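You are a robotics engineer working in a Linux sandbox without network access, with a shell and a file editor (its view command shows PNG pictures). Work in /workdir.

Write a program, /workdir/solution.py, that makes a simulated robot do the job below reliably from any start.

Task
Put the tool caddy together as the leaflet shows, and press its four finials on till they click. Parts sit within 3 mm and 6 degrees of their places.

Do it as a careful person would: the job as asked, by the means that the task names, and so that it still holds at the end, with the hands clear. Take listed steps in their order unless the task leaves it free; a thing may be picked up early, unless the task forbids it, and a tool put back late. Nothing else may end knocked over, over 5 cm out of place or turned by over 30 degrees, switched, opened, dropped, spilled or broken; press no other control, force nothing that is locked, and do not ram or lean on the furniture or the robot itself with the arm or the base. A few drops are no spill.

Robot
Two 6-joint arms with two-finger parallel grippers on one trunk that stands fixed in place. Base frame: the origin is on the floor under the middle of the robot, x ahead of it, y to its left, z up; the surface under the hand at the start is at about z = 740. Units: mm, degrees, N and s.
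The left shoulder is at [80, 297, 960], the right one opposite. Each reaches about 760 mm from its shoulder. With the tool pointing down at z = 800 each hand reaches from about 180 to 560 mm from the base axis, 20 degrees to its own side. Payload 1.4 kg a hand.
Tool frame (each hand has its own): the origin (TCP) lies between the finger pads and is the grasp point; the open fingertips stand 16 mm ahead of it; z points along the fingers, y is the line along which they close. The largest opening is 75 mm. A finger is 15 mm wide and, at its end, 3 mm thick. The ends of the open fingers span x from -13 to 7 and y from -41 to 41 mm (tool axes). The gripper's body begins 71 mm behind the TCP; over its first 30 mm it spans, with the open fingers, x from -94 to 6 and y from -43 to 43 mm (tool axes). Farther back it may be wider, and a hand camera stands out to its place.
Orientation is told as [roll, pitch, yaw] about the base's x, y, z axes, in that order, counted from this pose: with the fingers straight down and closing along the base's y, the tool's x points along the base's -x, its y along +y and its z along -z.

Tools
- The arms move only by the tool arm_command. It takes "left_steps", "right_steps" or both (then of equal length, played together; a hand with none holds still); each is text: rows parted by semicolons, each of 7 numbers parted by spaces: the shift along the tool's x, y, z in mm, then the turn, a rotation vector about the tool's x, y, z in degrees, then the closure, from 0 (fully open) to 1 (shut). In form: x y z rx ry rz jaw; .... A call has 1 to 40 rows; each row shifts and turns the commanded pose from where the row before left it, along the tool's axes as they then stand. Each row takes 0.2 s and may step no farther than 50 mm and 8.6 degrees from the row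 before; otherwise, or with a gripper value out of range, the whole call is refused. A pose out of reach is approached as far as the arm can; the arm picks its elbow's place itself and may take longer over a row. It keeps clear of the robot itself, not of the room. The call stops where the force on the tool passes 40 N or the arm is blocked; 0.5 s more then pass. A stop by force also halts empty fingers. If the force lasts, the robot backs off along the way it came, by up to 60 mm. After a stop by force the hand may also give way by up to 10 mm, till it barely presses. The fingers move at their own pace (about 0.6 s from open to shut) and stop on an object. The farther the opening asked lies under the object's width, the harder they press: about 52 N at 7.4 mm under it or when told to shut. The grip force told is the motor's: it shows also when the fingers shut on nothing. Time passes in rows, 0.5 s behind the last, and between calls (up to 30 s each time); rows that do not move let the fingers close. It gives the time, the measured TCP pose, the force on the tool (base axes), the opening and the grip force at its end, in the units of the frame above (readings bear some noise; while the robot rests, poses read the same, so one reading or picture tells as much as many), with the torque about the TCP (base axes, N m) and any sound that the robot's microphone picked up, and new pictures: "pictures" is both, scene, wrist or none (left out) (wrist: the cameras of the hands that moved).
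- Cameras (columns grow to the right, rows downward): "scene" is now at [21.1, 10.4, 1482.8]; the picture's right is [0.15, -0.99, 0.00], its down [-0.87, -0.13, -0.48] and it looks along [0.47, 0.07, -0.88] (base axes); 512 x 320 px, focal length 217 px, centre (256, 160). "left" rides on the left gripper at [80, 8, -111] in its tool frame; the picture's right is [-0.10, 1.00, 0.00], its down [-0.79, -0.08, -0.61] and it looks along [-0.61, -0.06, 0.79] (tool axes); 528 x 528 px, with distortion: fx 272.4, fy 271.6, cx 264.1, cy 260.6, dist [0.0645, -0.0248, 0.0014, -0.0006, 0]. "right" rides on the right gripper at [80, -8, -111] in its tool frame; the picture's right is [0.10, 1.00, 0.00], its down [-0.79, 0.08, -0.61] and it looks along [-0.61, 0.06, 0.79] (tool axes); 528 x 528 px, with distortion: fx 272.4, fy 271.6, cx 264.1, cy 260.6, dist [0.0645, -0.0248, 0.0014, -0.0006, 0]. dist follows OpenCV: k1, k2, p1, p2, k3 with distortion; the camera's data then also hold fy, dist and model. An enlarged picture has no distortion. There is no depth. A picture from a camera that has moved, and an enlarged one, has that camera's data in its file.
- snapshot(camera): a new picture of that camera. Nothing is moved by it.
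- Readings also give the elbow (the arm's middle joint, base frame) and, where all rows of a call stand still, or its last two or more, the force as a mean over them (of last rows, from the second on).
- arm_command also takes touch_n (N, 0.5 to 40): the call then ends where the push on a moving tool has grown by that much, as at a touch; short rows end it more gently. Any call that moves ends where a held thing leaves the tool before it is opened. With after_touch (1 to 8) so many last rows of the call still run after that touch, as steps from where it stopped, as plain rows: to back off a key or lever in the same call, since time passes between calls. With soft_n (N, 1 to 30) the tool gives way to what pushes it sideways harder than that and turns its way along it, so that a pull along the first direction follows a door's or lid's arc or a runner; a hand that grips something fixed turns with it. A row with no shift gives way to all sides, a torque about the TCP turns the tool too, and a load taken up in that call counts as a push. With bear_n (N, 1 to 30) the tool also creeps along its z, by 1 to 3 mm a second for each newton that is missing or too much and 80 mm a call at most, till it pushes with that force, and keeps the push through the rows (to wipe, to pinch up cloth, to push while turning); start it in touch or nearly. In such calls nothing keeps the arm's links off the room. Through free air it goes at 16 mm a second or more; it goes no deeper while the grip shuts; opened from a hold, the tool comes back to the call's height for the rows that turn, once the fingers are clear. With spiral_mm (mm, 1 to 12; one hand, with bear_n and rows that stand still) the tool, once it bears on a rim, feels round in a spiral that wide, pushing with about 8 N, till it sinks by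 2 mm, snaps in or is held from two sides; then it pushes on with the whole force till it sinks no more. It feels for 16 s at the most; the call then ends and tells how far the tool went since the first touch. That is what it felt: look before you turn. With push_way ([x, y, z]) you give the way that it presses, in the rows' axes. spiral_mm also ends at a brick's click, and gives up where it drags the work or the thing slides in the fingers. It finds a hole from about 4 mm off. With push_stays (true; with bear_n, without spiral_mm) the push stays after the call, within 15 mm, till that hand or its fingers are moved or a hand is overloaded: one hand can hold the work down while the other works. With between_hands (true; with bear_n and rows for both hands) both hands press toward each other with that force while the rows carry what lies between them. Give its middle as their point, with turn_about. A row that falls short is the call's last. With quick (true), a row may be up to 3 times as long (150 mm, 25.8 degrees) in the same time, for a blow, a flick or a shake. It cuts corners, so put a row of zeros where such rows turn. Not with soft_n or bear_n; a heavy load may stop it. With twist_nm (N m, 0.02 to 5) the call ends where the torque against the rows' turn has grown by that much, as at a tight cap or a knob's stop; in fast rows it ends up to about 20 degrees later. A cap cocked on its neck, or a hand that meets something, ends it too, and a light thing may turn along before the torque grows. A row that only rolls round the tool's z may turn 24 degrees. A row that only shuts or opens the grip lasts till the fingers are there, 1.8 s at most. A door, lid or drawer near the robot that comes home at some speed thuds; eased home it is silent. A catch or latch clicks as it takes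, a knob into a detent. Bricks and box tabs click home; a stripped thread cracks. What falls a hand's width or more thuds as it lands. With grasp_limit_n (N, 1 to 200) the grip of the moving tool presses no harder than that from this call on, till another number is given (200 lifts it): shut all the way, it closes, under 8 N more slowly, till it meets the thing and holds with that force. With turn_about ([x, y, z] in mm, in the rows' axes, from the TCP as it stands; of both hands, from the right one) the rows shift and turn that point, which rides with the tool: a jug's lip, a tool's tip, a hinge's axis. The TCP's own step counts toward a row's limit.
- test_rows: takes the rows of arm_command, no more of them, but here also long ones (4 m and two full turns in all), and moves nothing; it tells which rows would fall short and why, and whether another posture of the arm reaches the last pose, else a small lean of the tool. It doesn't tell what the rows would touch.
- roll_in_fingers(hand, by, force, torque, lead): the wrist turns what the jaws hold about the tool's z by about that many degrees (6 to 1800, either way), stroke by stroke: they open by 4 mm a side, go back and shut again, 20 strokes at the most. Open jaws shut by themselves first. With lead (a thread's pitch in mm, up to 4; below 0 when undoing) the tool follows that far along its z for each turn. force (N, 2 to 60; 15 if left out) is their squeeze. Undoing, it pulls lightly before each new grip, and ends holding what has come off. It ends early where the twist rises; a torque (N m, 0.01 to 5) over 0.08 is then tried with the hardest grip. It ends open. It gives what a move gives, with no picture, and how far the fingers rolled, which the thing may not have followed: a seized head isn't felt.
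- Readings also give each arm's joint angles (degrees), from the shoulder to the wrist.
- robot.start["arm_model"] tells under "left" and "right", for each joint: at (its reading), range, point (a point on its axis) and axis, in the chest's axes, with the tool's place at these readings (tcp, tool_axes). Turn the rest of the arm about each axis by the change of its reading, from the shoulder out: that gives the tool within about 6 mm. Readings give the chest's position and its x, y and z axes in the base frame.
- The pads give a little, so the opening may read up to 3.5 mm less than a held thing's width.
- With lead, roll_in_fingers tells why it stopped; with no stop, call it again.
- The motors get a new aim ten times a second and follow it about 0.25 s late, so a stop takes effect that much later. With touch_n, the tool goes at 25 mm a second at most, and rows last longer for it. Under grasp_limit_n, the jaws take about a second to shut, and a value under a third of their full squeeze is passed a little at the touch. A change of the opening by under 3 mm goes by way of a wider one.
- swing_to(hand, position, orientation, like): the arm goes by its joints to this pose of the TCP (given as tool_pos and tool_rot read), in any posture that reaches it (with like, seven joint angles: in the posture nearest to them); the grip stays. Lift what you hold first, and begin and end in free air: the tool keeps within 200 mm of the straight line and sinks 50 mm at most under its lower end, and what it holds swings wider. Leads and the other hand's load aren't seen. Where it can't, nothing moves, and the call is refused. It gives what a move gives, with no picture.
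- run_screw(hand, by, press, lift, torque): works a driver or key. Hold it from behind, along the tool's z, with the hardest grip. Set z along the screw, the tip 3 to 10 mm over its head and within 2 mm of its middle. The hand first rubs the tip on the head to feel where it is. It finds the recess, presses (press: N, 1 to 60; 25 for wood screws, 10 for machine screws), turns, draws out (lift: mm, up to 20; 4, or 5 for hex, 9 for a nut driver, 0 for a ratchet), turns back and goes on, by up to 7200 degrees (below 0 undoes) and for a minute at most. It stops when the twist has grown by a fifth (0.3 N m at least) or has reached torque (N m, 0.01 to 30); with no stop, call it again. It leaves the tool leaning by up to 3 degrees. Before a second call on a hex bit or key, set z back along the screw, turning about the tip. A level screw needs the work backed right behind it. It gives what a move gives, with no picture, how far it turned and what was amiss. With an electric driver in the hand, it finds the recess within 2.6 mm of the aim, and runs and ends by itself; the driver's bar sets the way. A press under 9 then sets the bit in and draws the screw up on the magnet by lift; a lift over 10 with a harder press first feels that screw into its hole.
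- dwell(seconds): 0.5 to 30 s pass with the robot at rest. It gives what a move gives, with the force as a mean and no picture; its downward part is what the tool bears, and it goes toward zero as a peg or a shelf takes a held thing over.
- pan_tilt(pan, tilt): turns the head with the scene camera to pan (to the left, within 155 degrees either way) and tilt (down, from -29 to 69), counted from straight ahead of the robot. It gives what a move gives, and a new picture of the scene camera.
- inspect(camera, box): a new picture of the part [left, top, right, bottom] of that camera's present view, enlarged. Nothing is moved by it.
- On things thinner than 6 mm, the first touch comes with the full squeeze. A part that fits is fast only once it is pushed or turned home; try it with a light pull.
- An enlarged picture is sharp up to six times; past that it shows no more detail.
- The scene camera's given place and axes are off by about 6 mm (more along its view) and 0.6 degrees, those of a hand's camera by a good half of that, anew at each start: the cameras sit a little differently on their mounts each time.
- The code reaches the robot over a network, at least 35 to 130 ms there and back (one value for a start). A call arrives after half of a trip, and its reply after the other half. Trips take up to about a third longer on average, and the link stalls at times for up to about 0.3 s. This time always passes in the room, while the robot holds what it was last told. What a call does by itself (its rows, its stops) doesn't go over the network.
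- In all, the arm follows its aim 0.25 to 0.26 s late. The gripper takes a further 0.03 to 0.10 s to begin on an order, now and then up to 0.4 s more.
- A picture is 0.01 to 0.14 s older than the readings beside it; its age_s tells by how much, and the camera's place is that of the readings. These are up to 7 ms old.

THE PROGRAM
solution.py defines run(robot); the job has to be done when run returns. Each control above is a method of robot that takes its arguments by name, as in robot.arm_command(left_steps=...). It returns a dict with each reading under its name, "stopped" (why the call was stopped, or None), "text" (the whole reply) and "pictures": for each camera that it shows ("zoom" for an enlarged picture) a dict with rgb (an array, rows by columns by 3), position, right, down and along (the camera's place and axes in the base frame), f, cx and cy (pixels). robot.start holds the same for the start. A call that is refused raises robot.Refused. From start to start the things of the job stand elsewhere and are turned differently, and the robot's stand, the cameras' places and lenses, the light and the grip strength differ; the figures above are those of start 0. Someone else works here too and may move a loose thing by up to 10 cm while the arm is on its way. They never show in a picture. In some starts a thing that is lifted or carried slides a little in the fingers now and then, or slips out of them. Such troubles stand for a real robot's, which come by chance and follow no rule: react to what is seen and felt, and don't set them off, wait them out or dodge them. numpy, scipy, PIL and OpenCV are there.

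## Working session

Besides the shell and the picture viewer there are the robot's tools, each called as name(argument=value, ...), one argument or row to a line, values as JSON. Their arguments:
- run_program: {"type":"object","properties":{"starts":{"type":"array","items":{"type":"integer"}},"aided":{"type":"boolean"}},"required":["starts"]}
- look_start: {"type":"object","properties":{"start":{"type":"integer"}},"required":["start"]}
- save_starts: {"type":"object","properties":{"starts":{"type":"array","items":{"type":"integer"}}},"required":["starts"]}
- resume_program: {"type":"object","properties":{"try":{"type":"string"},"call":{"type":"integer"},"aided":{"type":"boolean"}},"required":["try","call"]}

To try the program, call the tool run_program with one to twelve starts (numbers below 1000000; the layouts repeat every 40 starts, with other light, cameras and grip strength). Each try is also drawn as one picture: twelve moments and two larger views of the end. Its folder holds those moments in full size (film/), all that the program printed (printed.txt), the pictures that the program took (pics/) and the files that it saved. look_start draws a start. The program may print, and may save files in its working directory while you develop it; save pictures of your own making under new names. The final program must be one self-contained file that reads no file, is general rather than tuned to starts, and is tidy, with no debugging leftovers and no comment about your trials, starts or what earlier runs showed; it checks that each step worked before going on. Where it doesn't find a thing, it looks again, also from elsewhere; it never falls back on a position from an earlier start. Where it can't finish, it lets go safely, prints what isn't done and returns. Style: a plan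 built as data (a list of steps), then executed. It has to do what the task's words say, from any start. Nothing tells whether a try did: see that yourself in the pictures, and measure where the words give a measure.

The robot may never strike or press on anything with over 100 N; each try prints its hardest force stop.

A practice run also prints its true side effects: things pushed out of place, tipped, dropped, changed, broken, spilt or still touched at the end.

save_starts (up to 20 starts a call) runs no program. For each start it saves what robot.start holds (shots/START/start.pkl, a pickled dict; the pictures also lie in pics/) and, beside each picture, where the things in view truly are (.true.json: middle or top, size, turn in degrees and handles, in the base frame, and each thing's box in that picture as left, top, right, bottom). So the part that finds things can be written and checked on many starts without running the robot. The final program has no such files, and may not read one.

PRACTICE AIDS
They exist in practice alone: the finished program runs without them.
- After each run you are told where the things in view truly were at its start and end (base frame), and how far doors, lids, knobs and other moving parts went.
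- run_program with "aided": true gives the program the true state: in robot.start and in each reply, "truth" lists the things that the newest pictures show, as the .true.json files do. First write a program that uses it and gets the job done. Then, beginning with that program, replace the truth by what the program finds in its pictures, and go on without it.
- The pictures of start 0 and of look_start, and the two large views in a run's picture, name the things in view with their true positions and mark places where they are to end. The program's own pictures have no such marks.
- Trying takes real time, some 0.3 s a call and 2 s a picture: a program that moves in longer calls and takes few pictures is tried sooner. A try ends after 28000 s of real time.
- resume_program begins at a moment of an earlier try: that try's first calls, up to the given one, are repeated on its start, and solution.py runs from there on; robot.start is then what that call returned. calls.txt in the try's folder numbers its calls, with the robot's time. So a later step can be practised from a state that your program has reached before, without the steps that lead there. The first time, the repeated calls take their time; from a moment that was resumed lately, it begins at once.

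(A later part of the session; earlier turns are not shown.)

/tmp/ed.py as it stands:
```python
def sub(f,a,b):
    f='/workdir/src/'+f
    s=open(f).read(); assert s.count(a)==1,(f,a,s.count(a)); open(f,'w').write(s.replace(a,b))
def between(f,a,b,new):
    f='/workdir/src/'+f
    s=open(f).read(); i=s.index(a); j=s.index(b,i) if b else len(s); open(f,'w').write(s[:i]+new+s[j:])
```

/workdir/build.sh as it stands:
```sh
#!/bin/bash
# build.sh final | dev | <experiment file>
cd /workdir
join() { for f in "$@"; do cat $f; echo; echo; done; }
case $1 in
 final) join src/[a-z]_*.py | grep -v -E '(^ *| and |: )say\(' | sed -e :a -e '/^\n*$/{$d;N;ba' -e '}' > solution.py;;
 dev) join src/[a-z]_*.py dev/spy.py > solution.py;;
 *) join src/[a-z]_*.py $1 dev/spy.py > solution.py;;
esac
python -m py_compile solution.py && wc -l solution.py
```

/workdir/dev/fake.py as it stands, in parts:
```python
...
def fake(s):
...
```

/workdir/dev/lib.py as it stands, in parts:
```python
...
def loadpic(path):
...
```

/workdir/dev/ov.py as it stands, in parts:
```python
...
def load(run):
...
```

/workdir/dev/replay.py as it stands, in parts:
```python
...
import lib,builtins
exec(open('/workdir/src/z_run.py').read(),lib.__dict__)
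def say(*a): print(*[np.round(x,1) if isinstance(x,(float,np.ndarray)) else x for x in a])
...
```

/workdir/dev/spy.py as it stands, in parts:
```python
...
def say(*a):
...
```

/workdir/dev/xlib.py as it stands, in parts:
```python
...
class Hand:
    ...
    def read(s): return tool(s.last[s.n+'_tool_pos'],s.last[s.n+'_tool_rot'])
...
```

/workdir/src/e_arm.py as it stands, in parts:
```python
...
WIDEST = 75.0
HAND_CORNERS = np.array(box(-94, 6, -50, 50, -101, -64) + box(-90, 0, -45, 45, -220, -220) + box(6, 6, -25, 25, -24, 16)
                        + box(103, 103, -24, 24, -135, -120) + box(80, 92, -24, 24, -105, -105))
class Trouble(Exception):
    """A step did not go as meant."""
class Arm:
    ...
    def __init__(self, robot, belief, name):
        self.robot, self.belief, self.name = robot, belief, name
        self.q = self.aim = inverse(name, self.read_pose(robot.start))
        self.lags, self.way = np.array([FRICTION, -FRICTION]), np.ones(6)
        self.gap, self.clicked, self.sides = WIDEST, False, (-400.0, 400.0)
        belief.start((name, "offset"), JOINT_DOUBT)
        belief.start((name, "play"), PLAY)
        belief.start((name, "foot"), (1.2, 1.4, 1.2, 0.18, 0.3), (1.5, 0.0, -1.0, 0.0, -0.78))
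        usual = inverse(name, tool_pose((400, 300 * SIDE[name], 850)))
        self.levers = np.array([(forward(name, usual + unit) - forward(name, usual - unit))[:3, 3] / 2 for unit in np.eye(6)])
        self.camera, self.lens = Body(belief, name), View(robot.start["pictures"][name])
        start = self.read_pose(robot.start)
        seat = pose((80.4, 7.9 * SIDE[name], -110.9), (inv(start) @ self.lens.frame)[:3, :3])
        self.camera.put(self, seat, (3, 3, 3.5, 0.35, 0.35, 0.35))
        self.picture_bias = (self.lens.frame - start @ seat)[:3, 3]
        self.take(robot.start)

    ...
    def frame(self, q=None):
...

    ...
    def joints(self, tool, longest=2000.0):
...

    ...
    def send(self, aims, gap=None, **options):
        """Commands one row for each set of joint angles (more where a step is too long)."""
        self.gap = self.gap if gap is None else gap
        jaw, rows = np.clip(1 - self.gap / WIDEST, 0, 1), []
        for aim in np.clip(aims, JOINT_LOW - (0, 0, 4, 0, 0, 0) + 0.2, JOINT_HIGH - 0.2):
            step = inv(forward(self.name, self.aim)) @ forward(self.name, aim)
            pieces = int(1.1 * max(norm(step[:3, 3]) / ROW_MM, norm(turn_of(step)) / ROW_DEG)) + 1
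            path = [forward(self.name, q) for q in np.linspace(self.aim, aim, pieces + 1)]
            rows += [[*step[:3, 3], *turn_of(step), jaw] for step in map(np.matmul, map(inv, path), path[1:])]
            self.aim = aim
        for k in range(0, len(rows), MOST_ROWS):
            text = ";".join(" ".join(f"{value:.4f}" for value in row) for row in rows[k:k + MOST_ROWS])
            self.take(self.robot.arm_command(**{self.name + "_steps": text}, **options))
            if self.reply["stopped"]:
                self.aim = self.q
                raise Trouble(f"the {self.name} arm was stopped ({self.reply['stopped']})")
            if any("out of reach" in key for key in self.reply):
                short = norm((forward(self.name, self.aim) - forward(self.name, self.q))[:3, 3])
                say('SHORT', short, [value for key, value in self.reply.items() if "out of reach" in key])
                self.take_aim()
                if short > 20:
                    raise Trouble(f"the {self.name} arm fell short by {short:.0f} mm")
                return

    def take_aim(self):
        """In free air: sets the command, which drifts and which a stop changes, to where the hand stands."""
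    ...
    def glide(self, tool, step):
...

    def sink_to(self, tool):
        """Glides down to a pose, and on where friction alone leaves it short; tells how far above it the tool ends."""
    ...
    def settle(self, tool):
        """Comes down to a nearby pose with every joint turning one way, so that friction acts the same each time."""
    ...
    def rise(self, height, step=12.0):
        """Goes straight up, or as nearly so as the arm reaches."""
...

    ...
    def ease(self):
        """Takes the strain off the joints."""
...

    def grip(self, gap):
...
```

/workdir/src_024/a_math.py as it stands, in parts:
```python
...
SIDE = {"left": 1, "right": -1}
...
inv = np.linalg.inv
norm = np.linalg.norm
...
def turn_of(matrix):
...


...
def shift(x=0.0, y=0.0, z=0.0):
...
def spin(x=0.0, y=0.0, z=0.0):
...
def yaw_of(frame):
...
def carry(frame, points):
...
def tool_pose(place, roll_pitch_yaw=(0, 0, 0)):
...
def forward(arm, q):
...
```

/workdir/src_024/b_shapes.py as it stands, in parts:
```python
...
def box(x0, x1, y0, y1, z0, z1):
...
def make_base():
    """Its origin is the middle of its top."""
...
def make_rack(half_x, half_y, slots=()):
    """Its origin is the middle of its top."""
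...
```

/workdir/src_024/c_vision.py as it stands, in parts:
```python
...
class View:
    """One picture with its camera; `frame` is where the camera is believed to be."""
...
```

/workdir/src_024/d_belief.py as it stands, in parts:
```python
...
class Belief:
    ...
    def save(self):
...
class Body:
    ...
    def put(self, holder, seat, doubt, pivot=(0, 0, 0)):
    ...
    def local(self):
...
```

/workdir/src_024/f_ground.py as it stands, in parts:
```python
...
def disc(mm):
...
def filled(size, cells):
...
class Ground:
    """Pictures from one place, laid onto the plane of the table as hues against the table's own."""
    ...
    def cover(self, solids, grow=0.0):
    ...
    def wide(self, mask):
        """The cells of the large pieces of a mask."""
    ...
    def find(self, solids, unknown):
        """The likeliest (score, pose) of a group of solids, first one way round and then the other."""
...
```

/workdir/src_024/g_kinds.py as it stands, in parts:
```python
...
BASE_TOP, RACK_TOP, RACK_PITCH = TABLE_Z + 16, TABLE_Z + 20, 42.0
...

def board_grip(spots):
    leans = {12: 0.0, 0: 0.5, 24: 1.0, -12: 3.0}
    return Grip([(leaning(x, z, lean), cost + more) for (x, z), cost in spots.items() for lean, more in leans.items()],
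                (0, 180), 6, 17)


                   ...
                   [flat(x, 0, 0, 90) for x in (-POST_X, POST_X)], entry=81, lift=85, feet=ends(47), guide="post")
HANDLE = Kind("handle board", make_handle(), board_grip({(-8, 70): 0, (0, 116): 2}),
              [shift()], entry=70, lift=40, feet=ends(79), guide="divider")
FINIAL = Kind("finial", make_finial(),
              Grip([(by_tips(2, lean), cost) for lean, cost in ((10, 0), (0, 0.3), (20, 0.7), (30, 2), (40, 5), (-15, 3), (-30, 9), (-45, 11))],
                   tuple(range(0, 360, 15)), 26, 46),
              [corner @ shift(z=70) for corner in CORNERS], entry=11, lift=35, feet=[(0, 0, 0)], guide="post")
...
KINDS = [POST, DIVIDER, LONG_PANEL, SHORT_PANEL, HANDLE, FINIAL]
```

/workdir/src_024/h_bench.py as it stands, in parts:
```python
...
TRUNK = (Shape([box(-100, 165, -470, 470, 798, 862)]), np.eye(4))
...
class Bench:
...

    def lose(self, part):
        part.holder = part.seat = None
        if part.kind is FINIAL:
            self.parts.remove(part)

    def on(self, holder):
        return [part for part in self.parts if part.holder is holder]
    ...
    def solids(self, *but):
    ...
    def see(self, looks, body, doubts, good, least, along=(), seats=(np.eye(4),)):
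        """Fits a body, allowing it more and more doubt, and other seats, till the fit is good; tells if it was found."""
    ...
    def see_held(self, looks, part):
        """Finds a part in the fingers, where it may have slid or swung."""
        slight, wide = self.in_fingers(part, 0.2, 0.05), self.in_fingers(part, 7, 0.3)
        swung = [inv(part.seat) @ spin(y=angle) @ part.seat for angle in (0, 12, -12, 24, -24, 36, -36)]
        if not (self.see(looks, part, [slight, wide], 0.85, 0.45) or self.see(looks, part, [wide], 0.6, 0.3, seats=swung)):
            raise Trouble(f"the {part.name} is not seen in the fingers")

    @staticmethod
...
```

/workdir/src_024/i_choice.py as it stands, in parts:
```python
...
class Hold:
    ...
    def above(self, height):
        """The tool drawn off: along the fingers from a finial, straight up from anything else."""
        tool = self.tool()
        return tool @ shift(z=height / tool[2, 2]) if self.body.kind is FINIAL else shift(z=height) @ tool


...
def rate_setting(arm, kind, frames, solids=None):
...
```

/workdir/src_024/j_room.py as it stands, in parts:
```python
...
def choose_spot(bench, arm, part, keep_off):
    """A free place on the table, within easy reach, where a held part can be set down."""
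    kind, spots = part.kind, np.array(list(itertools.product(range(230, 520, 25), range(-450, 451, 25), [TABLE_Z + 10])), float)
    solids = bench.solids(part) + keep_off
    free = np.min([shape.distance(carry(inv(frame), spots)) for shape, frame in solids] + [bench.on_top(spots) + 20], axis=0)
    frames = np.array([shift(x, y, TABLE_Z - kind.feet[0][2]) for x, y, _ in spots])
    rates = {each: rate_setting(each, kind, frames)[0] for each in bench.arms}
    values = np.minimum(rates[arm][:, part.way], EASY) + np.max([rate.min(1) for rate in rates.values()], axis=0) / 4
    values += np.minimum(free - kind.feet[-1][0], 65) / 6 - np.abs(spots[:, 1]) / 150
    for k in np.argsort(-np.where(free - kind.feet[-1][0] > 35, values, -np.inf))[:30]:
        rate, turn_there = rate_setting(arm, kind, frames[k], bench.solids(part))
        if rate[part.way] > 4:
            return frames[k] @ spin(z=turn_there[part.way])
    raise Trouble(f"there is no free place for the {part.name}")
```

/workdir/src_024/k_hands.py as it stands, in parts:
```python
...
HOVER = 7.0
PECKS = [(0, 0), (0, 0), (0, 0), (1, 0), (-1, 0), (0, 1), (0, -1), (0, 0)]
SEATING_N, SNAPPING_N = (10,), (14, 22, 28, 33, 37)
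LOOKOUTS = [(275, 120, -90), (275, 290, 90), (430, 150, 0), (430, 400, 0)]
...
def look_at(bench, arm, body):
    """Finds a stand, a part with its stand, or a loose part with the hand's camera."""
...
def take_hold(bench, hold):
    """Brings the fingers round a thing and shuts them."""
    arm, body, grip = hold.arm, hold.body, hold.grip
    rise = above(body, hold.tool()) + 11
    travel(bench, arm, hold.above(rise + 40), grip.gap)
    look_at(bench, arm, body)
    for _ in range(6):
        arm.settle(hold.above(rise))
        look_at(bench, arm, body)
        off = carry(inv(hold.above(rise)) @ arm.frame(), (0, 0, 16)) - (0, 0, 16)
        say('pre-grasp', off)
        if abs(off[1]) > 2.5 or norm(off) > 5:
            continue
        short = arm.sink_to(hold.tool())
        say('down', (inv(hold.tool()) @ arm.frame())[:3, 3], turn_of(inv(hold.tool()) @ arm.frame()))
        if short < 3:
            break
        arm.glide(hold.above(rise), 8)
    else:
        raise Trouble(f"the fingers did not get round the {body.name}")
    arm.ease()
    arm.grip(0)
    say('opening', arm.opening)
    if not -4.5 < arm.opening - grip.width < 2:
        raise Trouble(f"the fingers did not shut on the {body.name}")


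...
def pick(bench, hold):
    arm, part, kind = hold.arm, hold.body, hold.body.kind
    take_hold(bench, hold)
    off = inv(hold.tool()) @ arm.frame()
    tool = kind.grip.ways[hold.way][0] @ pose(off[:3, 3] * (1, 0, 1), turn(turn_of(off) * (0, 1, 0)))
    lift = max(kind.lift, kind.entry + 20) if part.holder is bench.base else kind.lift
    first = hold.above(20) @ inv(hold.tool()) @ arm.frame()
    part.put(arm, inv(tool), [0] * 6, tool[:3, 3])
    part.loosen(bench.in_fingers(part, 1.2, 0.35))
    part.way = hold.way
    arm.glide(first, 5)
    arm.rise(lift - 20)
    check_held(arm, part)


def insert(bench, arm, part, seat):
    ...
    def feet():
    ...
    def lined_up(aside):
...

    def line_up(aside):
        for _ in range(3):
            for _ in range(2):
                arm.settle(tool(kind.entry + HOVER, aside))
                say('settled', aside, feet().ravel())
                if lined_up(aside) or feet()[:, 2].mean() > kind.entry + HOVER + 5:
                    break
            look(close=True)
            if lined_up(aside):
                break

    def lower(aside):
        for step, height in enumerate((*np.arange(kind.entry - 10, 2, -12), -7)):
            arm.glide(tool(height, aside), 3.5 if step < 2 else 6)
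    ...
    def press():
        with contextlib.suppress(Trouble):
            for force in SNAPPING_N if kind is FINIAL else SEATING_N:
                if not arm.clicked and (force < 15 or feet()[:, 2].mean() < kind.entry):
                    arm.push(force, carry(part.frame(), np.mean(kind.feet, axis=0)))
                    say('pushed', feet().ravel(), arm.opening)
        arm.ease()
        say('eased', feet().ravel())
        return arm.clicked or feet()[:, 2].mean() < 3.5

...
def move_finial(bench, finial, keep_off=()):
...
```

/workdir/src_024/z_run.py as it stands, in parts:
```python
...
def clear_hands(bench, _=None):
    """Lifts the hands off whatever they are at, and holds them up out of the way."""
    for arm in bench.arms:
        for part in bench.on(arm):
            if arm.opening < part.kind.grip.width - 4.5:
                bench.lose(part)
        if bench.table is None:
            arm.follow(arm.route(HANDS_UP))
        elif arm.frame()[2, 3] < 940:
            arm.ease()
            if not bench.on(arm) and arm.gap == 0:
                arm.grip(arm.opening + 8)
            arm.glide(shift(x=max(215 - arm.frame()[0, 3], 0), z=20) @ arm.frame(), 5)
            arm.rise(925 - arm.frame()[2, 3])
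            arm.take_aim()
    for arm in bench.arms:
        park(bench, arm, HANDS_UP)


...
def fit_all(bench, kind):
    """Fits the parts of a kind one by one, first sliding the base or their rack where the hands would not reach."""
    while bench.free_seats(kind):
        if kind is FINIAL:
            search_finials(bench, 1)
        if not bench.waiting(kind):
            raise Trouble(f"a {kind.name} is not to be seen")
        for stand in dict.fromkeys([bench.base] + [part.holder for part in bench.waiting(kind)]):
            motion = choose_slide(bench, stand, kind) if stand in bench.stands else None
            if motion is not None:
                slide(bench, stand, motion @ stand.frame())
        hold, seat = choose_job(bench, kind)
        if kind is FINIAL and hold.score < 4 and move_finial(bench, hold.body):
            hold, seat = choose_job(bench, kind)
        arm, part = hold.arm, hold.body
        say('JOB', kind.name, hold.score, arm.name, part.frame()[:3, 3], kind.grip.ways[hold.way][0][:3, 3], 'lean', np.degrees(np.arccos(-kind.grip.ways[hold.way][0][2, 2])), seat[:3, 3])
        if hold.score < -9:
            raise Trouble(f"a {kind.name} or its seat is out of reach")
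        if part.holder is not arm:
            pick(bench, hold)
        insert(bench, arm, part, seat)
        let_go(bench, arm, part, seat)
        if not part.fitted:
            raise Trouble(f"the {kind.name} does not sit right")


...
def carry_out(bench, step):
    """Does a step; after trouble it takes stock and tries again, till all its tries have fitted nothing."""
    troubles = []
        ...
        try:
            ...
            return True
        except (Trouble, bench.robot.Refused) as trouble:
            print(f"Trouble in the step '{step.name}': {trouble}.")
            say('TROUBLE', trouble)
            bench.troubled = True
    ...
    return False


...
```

```bash
cd /workdir && cat > /tmp/e2.py <<'E'
exec(open('/tmp/ed.py').read())
sub('e_arm.py','box(6, 6, -25, 25, -24, 16)','box(6, 6, -31, 31, -24, 16)')
sub('i_choice.py','''        """The tool drawn off: along the fingers from a finial, straight up from anything else."""
        tool = self.tool()
        return tool @ shift(z=height / tool[2, 2]) if self.body.kind is FINIAL else shift(z=height) @ tool
''','''        """The tool drawn off: along the fingers from a finial, along its own upright from anything else."""
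        tool = self.tool()
        way = tool[:3, 2] if self.body.kind is FINIAL else self.body.frame()[:3, 2]
        return shift(*way * height / way[2]) @ tool
''')
sub('g_kinds.py','''def board_grip(spots):''','''def board_grip(spots, gap=17):''')
sub('g_kinds.py','''(0, 180), 6, 17)''','''(0, 180), 6, gap)''')
sub('g_kinds.py','''board_grip({(-8, 70): 0, (0, 116): 2})''','''board_grip({(-8, 70): 0, (0, 116): 2}, gap=26)''')
between('k_hands.py','''    for _ in range(6):
        arm.settle(hold.above(rise))''','''    arm.ease()
    arm.grip(0)''','''    side = 1
    for peck in SIDESTEPS:
        aside = shift(y=side * peck)
        for _ in range(3):
            arm.settle(hold.above(rise) @ aside)
            look_at(bench, arm, body)
            off = carry(inv(hold.above(rise) @ aside) @ arm.frame(), (0, 0, 16)) - (0, 0, 16)
            say('pre-grasp', side * peck, off)
            if abs(off[1]) < np.clip((grip.gap - grip.width) / 4, 1.1, 2.5) and norm(off) < 5:
                break
        if abs(off[1]) > 3 or norm(off) > 7:
            continue
        short = arm.sink_to(hold.tool() @ aside)
        say('down', (inv(hold.tool()) @ arm.frame())[:3, 3], turn_of(inv(hold.tool()) @ arm.frame()))
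        if short < 3:
            break
        side = side if peck else -np.sign(off[1])
        arm.glide(hold.above(rise), 8)
    else:
        raise Trouble(f"the fingers did not get round the {body.name}")
''')
sub('k_hands.py','''SEATING_N,''','''SIDESTEPS = (0, 0, 1.3, -1.3, 2.3, -2.3)
SEATING_N,''')
sub('k_hands.py','''    part.put(arm, inv(tool), [0] * 6, tool[:3, 3])
''','''    part.origin = part.holder, part.local()
    part.put(arm, inv(tool), [0] * 6, tool[:3, 3])
''')
sub('h_bench.py','''    def lose(self, part):
        part.holder = part.seat = None
        if part.kind is FINIAL:
            self.parts.remove(part)
''','''    def lose(self, part):
        """A part has left the fingers: a finial is searched for anew, any other where it was taken from."""
        part.put(*part.origin, (2, 1, 0.5, 2, 2, 2))
        if part.kind is FINIAL:
            self.parts.remove(part)
''')
sub('h_bench.py','''        if not (self.see(looks, part, [slight, wide], 0.85, 0.45) or self.see(looks, part, [wide], 0.6, 0.3, seats=swung)):
            raise Trouble(f"the {part.name} is not seen in the fingers")
''','''        if not (self.see(looks, part, [slight, wide], 0.85, 0.45) or part.kind is FINIAL
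                or self.see(looks, part, [wide], 0.6, 0.35, seats=swung)):
            raise Trouble(f"the {part.name} is not seen in the fingers")
''')
sub('k_hands.py','''            if lined_up(aside):
                break

    def lower''','''            if lined_up(aside):
                break
        return np.abs(feet()[:, :2] - aside).max() < 3

    def lower''')
sub('k_hands.py','''        line_up(aside)
        if lower(aside) and press():
            return
        say('MISS', kind.name)
        arm.rise(kind.entry + HOVER + 5 - feet()[:, 2].min(), 6)
''','''        if line_up(aside) and lower(aside) and press():
            return
        say('MISS', kind.name)
        arm.rise(kind.entry + HOVER + 5 - feet()[:, 2].min(), 6)
        if arm.adrift:
            arm.take_aim()
''')
sub('e_arm.py','''                self.aim = self.q
                raise Trouble(f"the {self.name} arm was stopped''','''                self.aim, self.adrift = self.q, True
                raise Trouble(f"the {self.name} arm was stopped''')
sub('e_arm.py','''        self.aim = self.q
        with contextlib.suppress(self.robot.Refused):''','''        self.aim, self.adrift = self.q, False
        with contextlib.suppress(self.robot.Refused):''')
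sub('e_arm.py','''self.gap, self.clicked, self.sides = WIDEST, False, (-400.0, 400.0)''','''self.gap, self.clicked, self.adrift, self.sides = WIDEST, False, False, (-400.0, 400.0)''')
sub('z_run.py','''            arm.glide(shift(x=max(215 - arm.frame()[0, 3], 0), z=20) @ arm.frame(), 5)
''','''            with contextlib.suppress(Trouble):
                arm.glide(shift(x=max(215 - arm.frame()[0, 3], 0), z=20) @ arm.frame(), 5)
''')
sub('z_run.py','''        if kind is FINIAL and hold.score < 4 and move_finial(bench, hold.body):''','''        if kind is FINIAL and hold.score < 7.3 and move_finial(bench, hold.body):''')
E
python /tmp/e2.py; grep -h "JOB finial" runs/024*/log.txt | cut -c1-130
```

```text
[612] JOB finial 12.26 left [251.78 -46.28 740.  ] [-2.08  0.   18.8 ] lean 10.0 [83. 53. 70.]
[641] JOB finial 11.03 right [ 568.14 -119.08  740.  ] [-4.1   0.   19.09] lean 20.0 [-83. -53.  70.]
[684] JOB finial 11.01 right [510.64 -28.83 740.  ] [-4.1   0.   19.09] lean 20.0 [ 83. -53.  70.]
[716] JOB finial 10.21 right [ 611.4  -283.43  740.  ] [-6.    0.   18.86] lean 30.0 [-83.  53.  70.]
[764] JOB finial 12.15 left [275.51 -27.18 740.  ] [-2.08  0.   18.8 ] lean 10.0 [-83.  53.  70.]
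[483] JOB finial 12.51 right [ 446.52 -187.89  740.  ] [-2.08  0.   18.8 ] lean 10.0 [83. 53. 70.]
[510] JOB finial 11.51 right [ 380.25 -136.14  740.  ] [-2.08  0.   18.8 ] lean 10.0 [ 83. -53.  70.]
[536] JOB finial 11.33 right [ 451.27 -456.52  740.  ] [-4.1   0.   19.09] lean 20.0 [-83. -53.  70.]
[570] JOB finial 10.55 right [ 510.29 -462.92  740.  ] [-6.    0.   18.86] lean 30.0 [-83.  53.  70.]
[480] JOB finial 12.44 right [ 323.63 -334.71  740.  ] [-2.08  0.   18.8 ] lean 10.0 [-83.  53.  70.]
[500] JOB finial 12.45 right [ 363.8  -278.21  740.  ] [-2.08  0.   18.8 ] lean 10.0 [-83.  53.  70.]
[529] JOB finial 11.77 right [ 274.52 -454.18  740.  ] [-2.08  0.   18.8 ] lean 10.0 [-83. -53.  70.]
[559] JOB finial 10.04 left [295.08 -63.54 740.  ] [-2.08  0.   18.8 ] lean 10.0 [ 83. -53.  70.]
[603] JOB finial 7.93 right [ 547.67 -311.96  740.  ] [-6.    0.   18.86] lean 30.0 [83. 53. 70.]
[447] JOB finial 12.53 left [380.65  19.94 740.  ] [-2.08  0.   18.8 ] lean 10.0 [83. 53. 70.]
[478] JOB finial 12.29 left [476.15  24.72 740.  ] [-2.08  0.   18.8 ] lean 10.0 [-83. -53.  70.]
[504] JOB finial 12.16 left [309.1   -8.99 740.  ] [-2.08  0.   18.8 ] lean 10.0 [ 83. -53.  70.]
[530] JOB finial 11.57 right [ 451.64 -316.86  740.  ] [-4.1   0.   19.09] lean 20.0 [-83.  53.  70.]
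[666] JOB finial 12.18 left [ 343.9  -103.04  740.  ] [-2.08  0.   18.8 ] lean 10.0 [83. 53. 70.]
[699] JOB finial 12.14 right [ 297.56 -205.2   740.  ] [-2.08  0.   18.8 ] lean 10.0 [-83.  53.  70.]
[766] JOB finial 11.52 right [ 301.49 -361.77  740.  ] [-2.08  0.   18.8 ] lean 10.0 [ 83. -53.  70.]
[805] JOB finial 11.09 right [ 443.54 -165.4   740.  ] [-2.08  0.   18.8 ] lean 10.0 [-83. -53.  70.]
[723] JOB finial 12.26 right [ 451.77 -193.26  740.  ] [-2.08  0.   18.8 ] lean 10.0 [-83. -53.  70.]
[762] JOB finial 11.34 right [ 310.96 -163.87  740.  ] [-4.1   0.   19.09] lean 20.0 [83. 53. 70.]
[835] JOB finial 10.33 right [ 404.61 -131.64  740.  ] [ 0.  0. 18.] lean 0.0 [-83.  53.  70.]
[867] JOB finial 7.46 right [632.7  -70.21 740.  ] [-7.71  0.   18.11] lean 40.0 [ 83. -53.  70.]
[929] JOB finial 7.68 left [396.87 136.64 740.  ] [-7.71  0.   18.11] lean 40.0 [ 83. -53.  70.]
[968] JOB finial 4.28 right [325.45 147.5  740.  ] [-7.71  0.   18.11] lean 40.0 [ 83. -53.  70.]
[1046] JOB finial 3.26 right [327.89 154.74 740.  ] [-7.71  0.   18.11] lean 40.0 [ 83. -53.  70.]
[779] JOB finial 11.19 right [ 280.48 -294.13  740.  ] [-2.08  0.   18.8 ] lean 10.0 [ 83. -53.  70.]
[815] JOB finial 11.04 right [ 432.56 -443.83  740.  ] [-2.08  0.   18.8 ] lean 10.0 [-83. -53.  70.]
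[854] JOB finial 10.12 right [ 628.64 -131.92  740.  ] [-6.    0.   18.86] lean 30.0 [-83.  53.  70.]
[897] JOB finial 8.62 left [234.51  23.19 740.  ] [ 0.  0. 18.] lean 0.0 [83. 53. 70.]
[444] JOB finial 11.84 left [347.05 -58.24 740.  ] [-2.08  0.   18.8 ] lean 10.0 [83. 53. 70.]
[476] JOB finial 11.78 right [ 513.74 -264.29  740.  ] [-2.08  0.   18.8 ] lean 10.0 [-83. -53.  70.]
[515] JOB finial 11.71 right [522.07 -97.17 740.  ] [-2.08  0.   18.8 ] lean 10.0 [-83.  53.  70.]
[582] JOB finial 7.27 right [ 640.78 -295.62  740.  ] [-7.71  0.   18.11] lean 40.0 [ 83. -53.  70.]
```

```bash
cd /workdir && grep -n TROUBLE runs/024_start59/log.txt | cut -c1-150; n=$(grep -m1 -n TROUBLE runs/024_start59/log.txt | cut -d: -f1); sed -n "$((n-3)),$((n+45))p" runs/024_start59/log.txt | cut -c1-140
```

```text
757:[670] TROUBLE the panel rack is not where it was
768:[682] TROUBLE a handle board or its seat is out of reach
779:[688] TROUBLE a handle board or its seat is out of reach
790:[694] TROUBLE a handle board or its seat is out of reach
801:[700] TROUBLE a handle board or its seat is out of reach
807:[703] TROUBLE the panel rack is not where it was
[670] obs443 l panel rack s=0.16 [0. 0. 0.] [0. 0. 0.] 0.5s
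[670] obs444 l panel rack s=0.08 [0. 0. 0.] [0. 0. 0.] 0.2s
[670] obs445 l panel rack s=0.15 [0. 0. 0.] [0. 0. 0.] 0.4s
[670] TROUBLE the panel rack is not where it was
[681] obs446 h base s=0.75 [ 0.8 -0.8  0. ] [ 0.1 -0.   1.1] 0.8s
[682] obs447 h post rack s=0.78 [-0.5  0.4 -0.1] [-0.   0.  -0.2] 0.3s
[682] base [307.13  81.42 756.  ] -62.85
[682] panel rack [353.95 365.39 760.  ] -69.12
[682] post rack [ 405.28 -201.95  760.  ] -76.2
[682] finial [ 342.56 -378.44  740.  ] 0.0
[682] finial [ 497.67 -168.04  740.  ] 0.0
[682] finial [ 295.69 -130.56  740.  ] 0.0
[682] finial [ 247.92 -226.11  740.  ] 0.0
[682] JOB handle board -14.4 left [471.61 407.35 744.26] [-8.  0. 70.] lean 12.0 [0. 0. 0.]
[682] TROUBLE a handle board or its seat is out of reach
[687] obs448 h base s=0.76 [ 0.8 -0.8  0. ] [ 0.  -0.   1.2] 0.6s
[688] obs449 h post rack s=0.78 [-0.5  0.4 -0.1] [-0.   0.  -0.2] 0.3s
[688] base [307.16  81.44 756.  ] -62.85
[688] panel rack [353.95 365.39 760.  ] -69.13
[688] post rack [ 405.25 -201.95  760.  ] -76.2
[688] finial [ 342.56 -378.44  740.  ] 0.0
[688] finial [ 497.67 -168.04  740.  ] 0.0
[688] finial [ 295.69 -130.56  740.  ] 0.0
[688] finial [ 247.92 -226.11  740.  ] 0.0
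[688] JOB handle board -14.4 left [471.61 407.34 744.26] [-8.  0. 70.] lean 12.0 [0. 0. 0.]
[688] TROUBLE a handle board or its seat is out of reach
[693] obs450 h base s=0.76 [ 0.8 -0.7  0. ] [ 0.  -0.   1.2] 1.1s
[694] obs451 h post rack s=0.78 [-0.5  0.4 -0.1] [-0.   0.  -0.2] 0.3s
[694] base [307.18  81.45 756.  ] -62.85
[694] panel rack [353.95 365.39 760.  ] -69.13
[694] post rack [ 405.23 -201.95  760.  ] -76.2
[694] finial [ 342.56 -378.44  740.  ] 0.0
[694] finial [ 497.67 -168.04  740.  ] 0.0
[694] finial [ 295.69 -130.56  740.  ] 0.0
[694] finial [ 247.92 -226.11  740.  ] 0.0
[694] JOB handle board -14.4 left [471.61 407.34 744.26] [-8.  0. 70.] lean 12.0 [0. 0. 0.]
[694] TROUBLE a handle board or its seat is out of reach
[699] obs452 h base s=0.76 [ 0.8 -0.7  0. ] [ 0.  -0.   1.1] 0.8s
[700] obs453 h post rack s=0.78 [-0.5  0.4 -0.1] [-0.   0.  -0.2] 0.5s
[700] base [307.21  81.46 756.  ] -62.86
[700] panel rack [353.95 365.39 760.  ] -69.13
[700] post rack [ 405.22 -201.93  760.  ] -76.19
[700] finial [ 342.56 -378.44  740.  ] 0.0
[700] finial [ 497.67 -168.04  740.  ] 0.0
[700] finial [ 295.69 -130.56  740.  ] 0.0
[700] finial [ 247.92 -226.11  740.  ] 0.0
[700] JOB handle board -14.4 left [471.61 407.34 744.26] [-8.  0. 70.] lean 12.0 [0. 0. 0.]
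[700] TROUBLE a handle board or its seat is out of reach
[700] SLIDE panel rack [353.95 365.39] -> [289.4  332.17] -6.27 left panel rack 12.25
```

```bash
cd /workdir/dev && cat ov.py | head -30; python - <<'E'
from ov import *
d,L,fs=load('024_start59')
o=L['obs'][446];i=o['ids'][0]
vs=[View(loadpic(fs[k])) for k in range(i-4,i)]
for v in vs: v.frame=o['eyes0'][0]
g=Ground(vs)
sol=[(make_rack(40,145,RACK_PITCH*np.arange(-3,4)),shift(z=760))]
unk=g.cover([TRUNK],16)
top = np.concatenate(g.wide(g.bare & ~unk))
unk |= ~cv2.dilate(filled(g.size, top).astype(np.uint8), disc(8)).astype(bool)
b=o['things'];unk|=g.cover([(make_base(),b[0][1])]+[({k.name:k for k in KINDS}[n].shape,f) for n,f in b[1:]],8)
for s in (sol,sol+[(HANDLE.shape,shift(0,126,746))]):
    print([(round(float(a),2),f[:2,3],yaw_of(f)) for a,f in g.find(s,unk)])
m=np.dstack([g.bare*255,unk*120,unk*0]).astype(np.uint8)[::-1,::-1]
save([v.rgb.astype(np.uint8) for v in vs[1::2]]+[m],3)
E
```

```text
# ov.py run obs... : overlays of logged observations (before = red, after = yellow)
from lib import *
def shape_of(name,opening=None):
    if name in SIDE: return make_hand(round(opening))
    n=name.rstrip(' 0123456789')
    return {'base':make_base,'post rack':lambda:make_rack(110,26),'panel rack':lambda:make_rack(40,145),'post':make_post,'divider':make_divider,'short panel':lambda:make_panel(47.4),'long panel':lambda:make_panel(77.4),'handle board':make_handle,'finial':make_finial,'fingers':make_open_fingers}[n]()
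def load(run):
    d=sorted(glob.glob(f'/workdir/runs/{run}*'))[-1];L=pickle.load(open(d+'/log.pkl','rb'))
    fs=sorted([f for f in glob.glob(d+'/pics/*.png') if '/000_' not in f],key=lambda f:int(f.split('/')[-1].split('_')[0]))
    return d,L,fs[len(fs)-L['pics']-1:]
def sight(d,L,fs,k,j=-1):
    o=L['obs'][k];i=o['ids'][j]
    v=View(loadpic(fs[i] if isinstance(i,int) else d+f"/pics/000_{o['cam']}.png"));v.frame=o['eyes'][j] if 'eyes' in o else o['eye']
    return v,[(shape_of(n),f) for n,f in o['things']],[(shape_of(n,w),f) for n,f,w in o['others']],o
if __name__=='__main__':
    d,L,fs=load(sys.argv[1]);ims=[];sc=float(sys.argv[2])
    for k in sys.argv[3:]:
        v,th,oth,o=sight(d,L,fs,int(k))
        im=overlay(v,th,oth,2);cv2.putText(im,f"obs{k} s={o['score']:.2f}",(5,30),0,1,(255,255,255),2);ims.append(im)
    save(ims,3,scale=sc/2)
[(0.47, array([532.5,  75. ]), np.float64(0.0)), (0.47, array([532.5,  75. ]), np.float64(180.0))]
[(0.46, array([532.5,  62.5]), np.float64(176.0)), (0.39, array([535. ,  77.5]), np.float64(-4.000000000000019))]
```

View /workdir/pics/m.png

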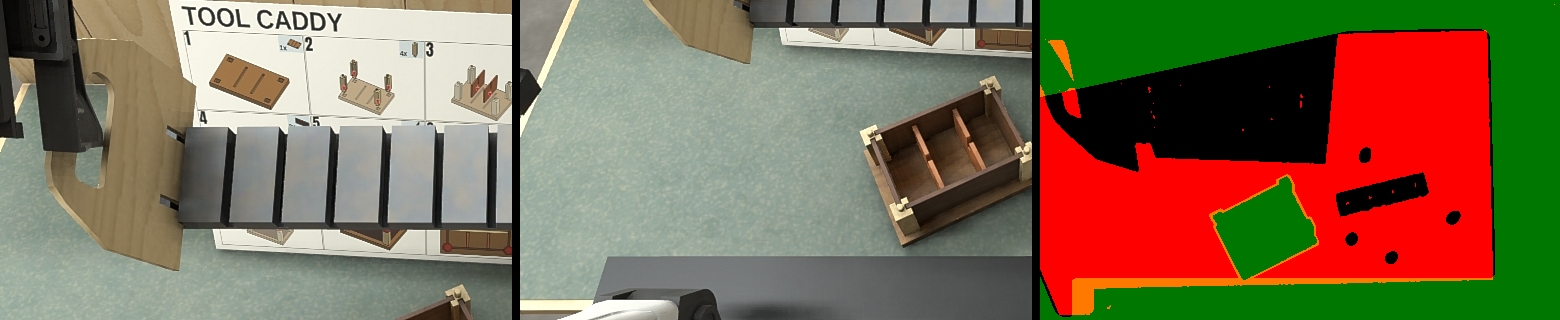

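```bash
cd /workdir && cat > /tmp/e3.py <<'E'
exec(open('/tmp/ed.py').read())
sub('z_run.py','hold.score < 7.3','hold.score < 8')
between('j_room.py','''    for k in np.argsort(-np.where(free''',None,'''    for least, k in itertools.product((10, 4), np.argsort(-np.where(free - kind.feet[-1][0] > 35, values, -np.inf))[:30]):
        rate, turn_there = rate_setting(arm, kind, frames[k], bench.solids(part))
        if rate[part.way] > least:
            return frames[k] @ spin(z=turn_there[part.way])
    raise Trouble(f"there is no free place for the {part.name}")
''')
sub('z_run.py','''        except (Trouble, bench.robot.Refused) as trouble:''','''        except (Trouble, bench.robot.Refused, ValueError, IndexError, RuntimeError) as trouble:''')
sub('z_run.py','''            say('TROUBLE', trouble)''','''            say('TROUBLE', trouble, '' if isinstance(trouble, Trouble) else traceback.format_exc())''')
E
python /tmp/e3.py; cd dev; python - <<'E'
from fake import *
b=fake(18)
for a in b.arms:
    print(a.picture_bias,a.levers.round(1).tolist())
    b.belief.mean[b.belief.slots[a.name,'offset']]=(.5,.3,-.3,4,-3,4)
    T=tool_pose((400,100*SIDE[a.name],830),(10,-15,40));q=a.joints(T);print((a.frame(q)-T)[:3,3],turn_of(inv(T)@a.frame(q)),(forward(a.name,q)-T)[:3,3])
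    t=time.time()
    for i in range(100): a.frame()
    print((time.time()-t)*10,'ms')
E
timeout 500 python fake.py 2 9 18; cd ..; ./build.sh dev
```

```text
[ 0.85 -0.03 -0.14] [[0.0, -5.9, 0.0], [-1.9, 0.0, -5.6], [-5.9, 0.0, -3.3], [-4.2, 0.0, 0.8], [0.0, 2.9, 0.0], [0.0, -0.8, 0.0]]
[-0.  0. -0.] [-0.  0.  0.] [  2.39 -13.11   2.66]
0.2655148506164551 ms
[-1.03 -1.04 -0.7 ] [[0.0, 5.9, 0.0], [-1.9, 0.0, -5.6], [-5.9, 0.0, -3.3], [-4.2, 0.0, 0.8], [0.0, -2.9, 0.0], [0.0, 0.8, 0.0]]
[-0. -0. -0.] [-0.  0.  0.] [ 7.23 12.18  3.57]
0.26053428649902344 ms
2 | r11 fin13>(380,-50) [pos -90,30,0 r:pos8] r13 l11 l11 | l13 l13 | l12 l3/12 | l12 l11 | [pan 0,0,-10 l:pan12] l10 | l12 r12 r7/40 [pos 90,-30,0 r:pos12] [pan 0,-0,10 l:pan12] 38s
9 | r13 r12 r11 [bas 0,-30,0 l:bas12] r11 | l12 l12 | l12 l3/12 | l12 l12 | [pan -45,-1,0 l:pan12] l12 | r12 l12 r7/10 fin1>(305,150) l12 [pan 45,1,-0 l:pan12] 40s
18 | r13 r12 r11 r10 | l12 l12 | l12 l3/12 | l12 l8/12 | l12 | l12 r11 r5/15 28s
1987 solution.py
```

```bash
cd /workdir && python - <<'E'
exec(open('/tmp/ed.py').read())
sub('z_run.py','''        if kind is FINIAL and hold.score < 8 and move_finial(bench, hold.body):''','''        awkward = hold.score < 4 or kind.grip.costs[hold.way] > 4
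        if kind is FINIAL and awkward and move_finial(bench, hold.body):''')
E
./build.sh dev
```

```text
1988 solution.py
```

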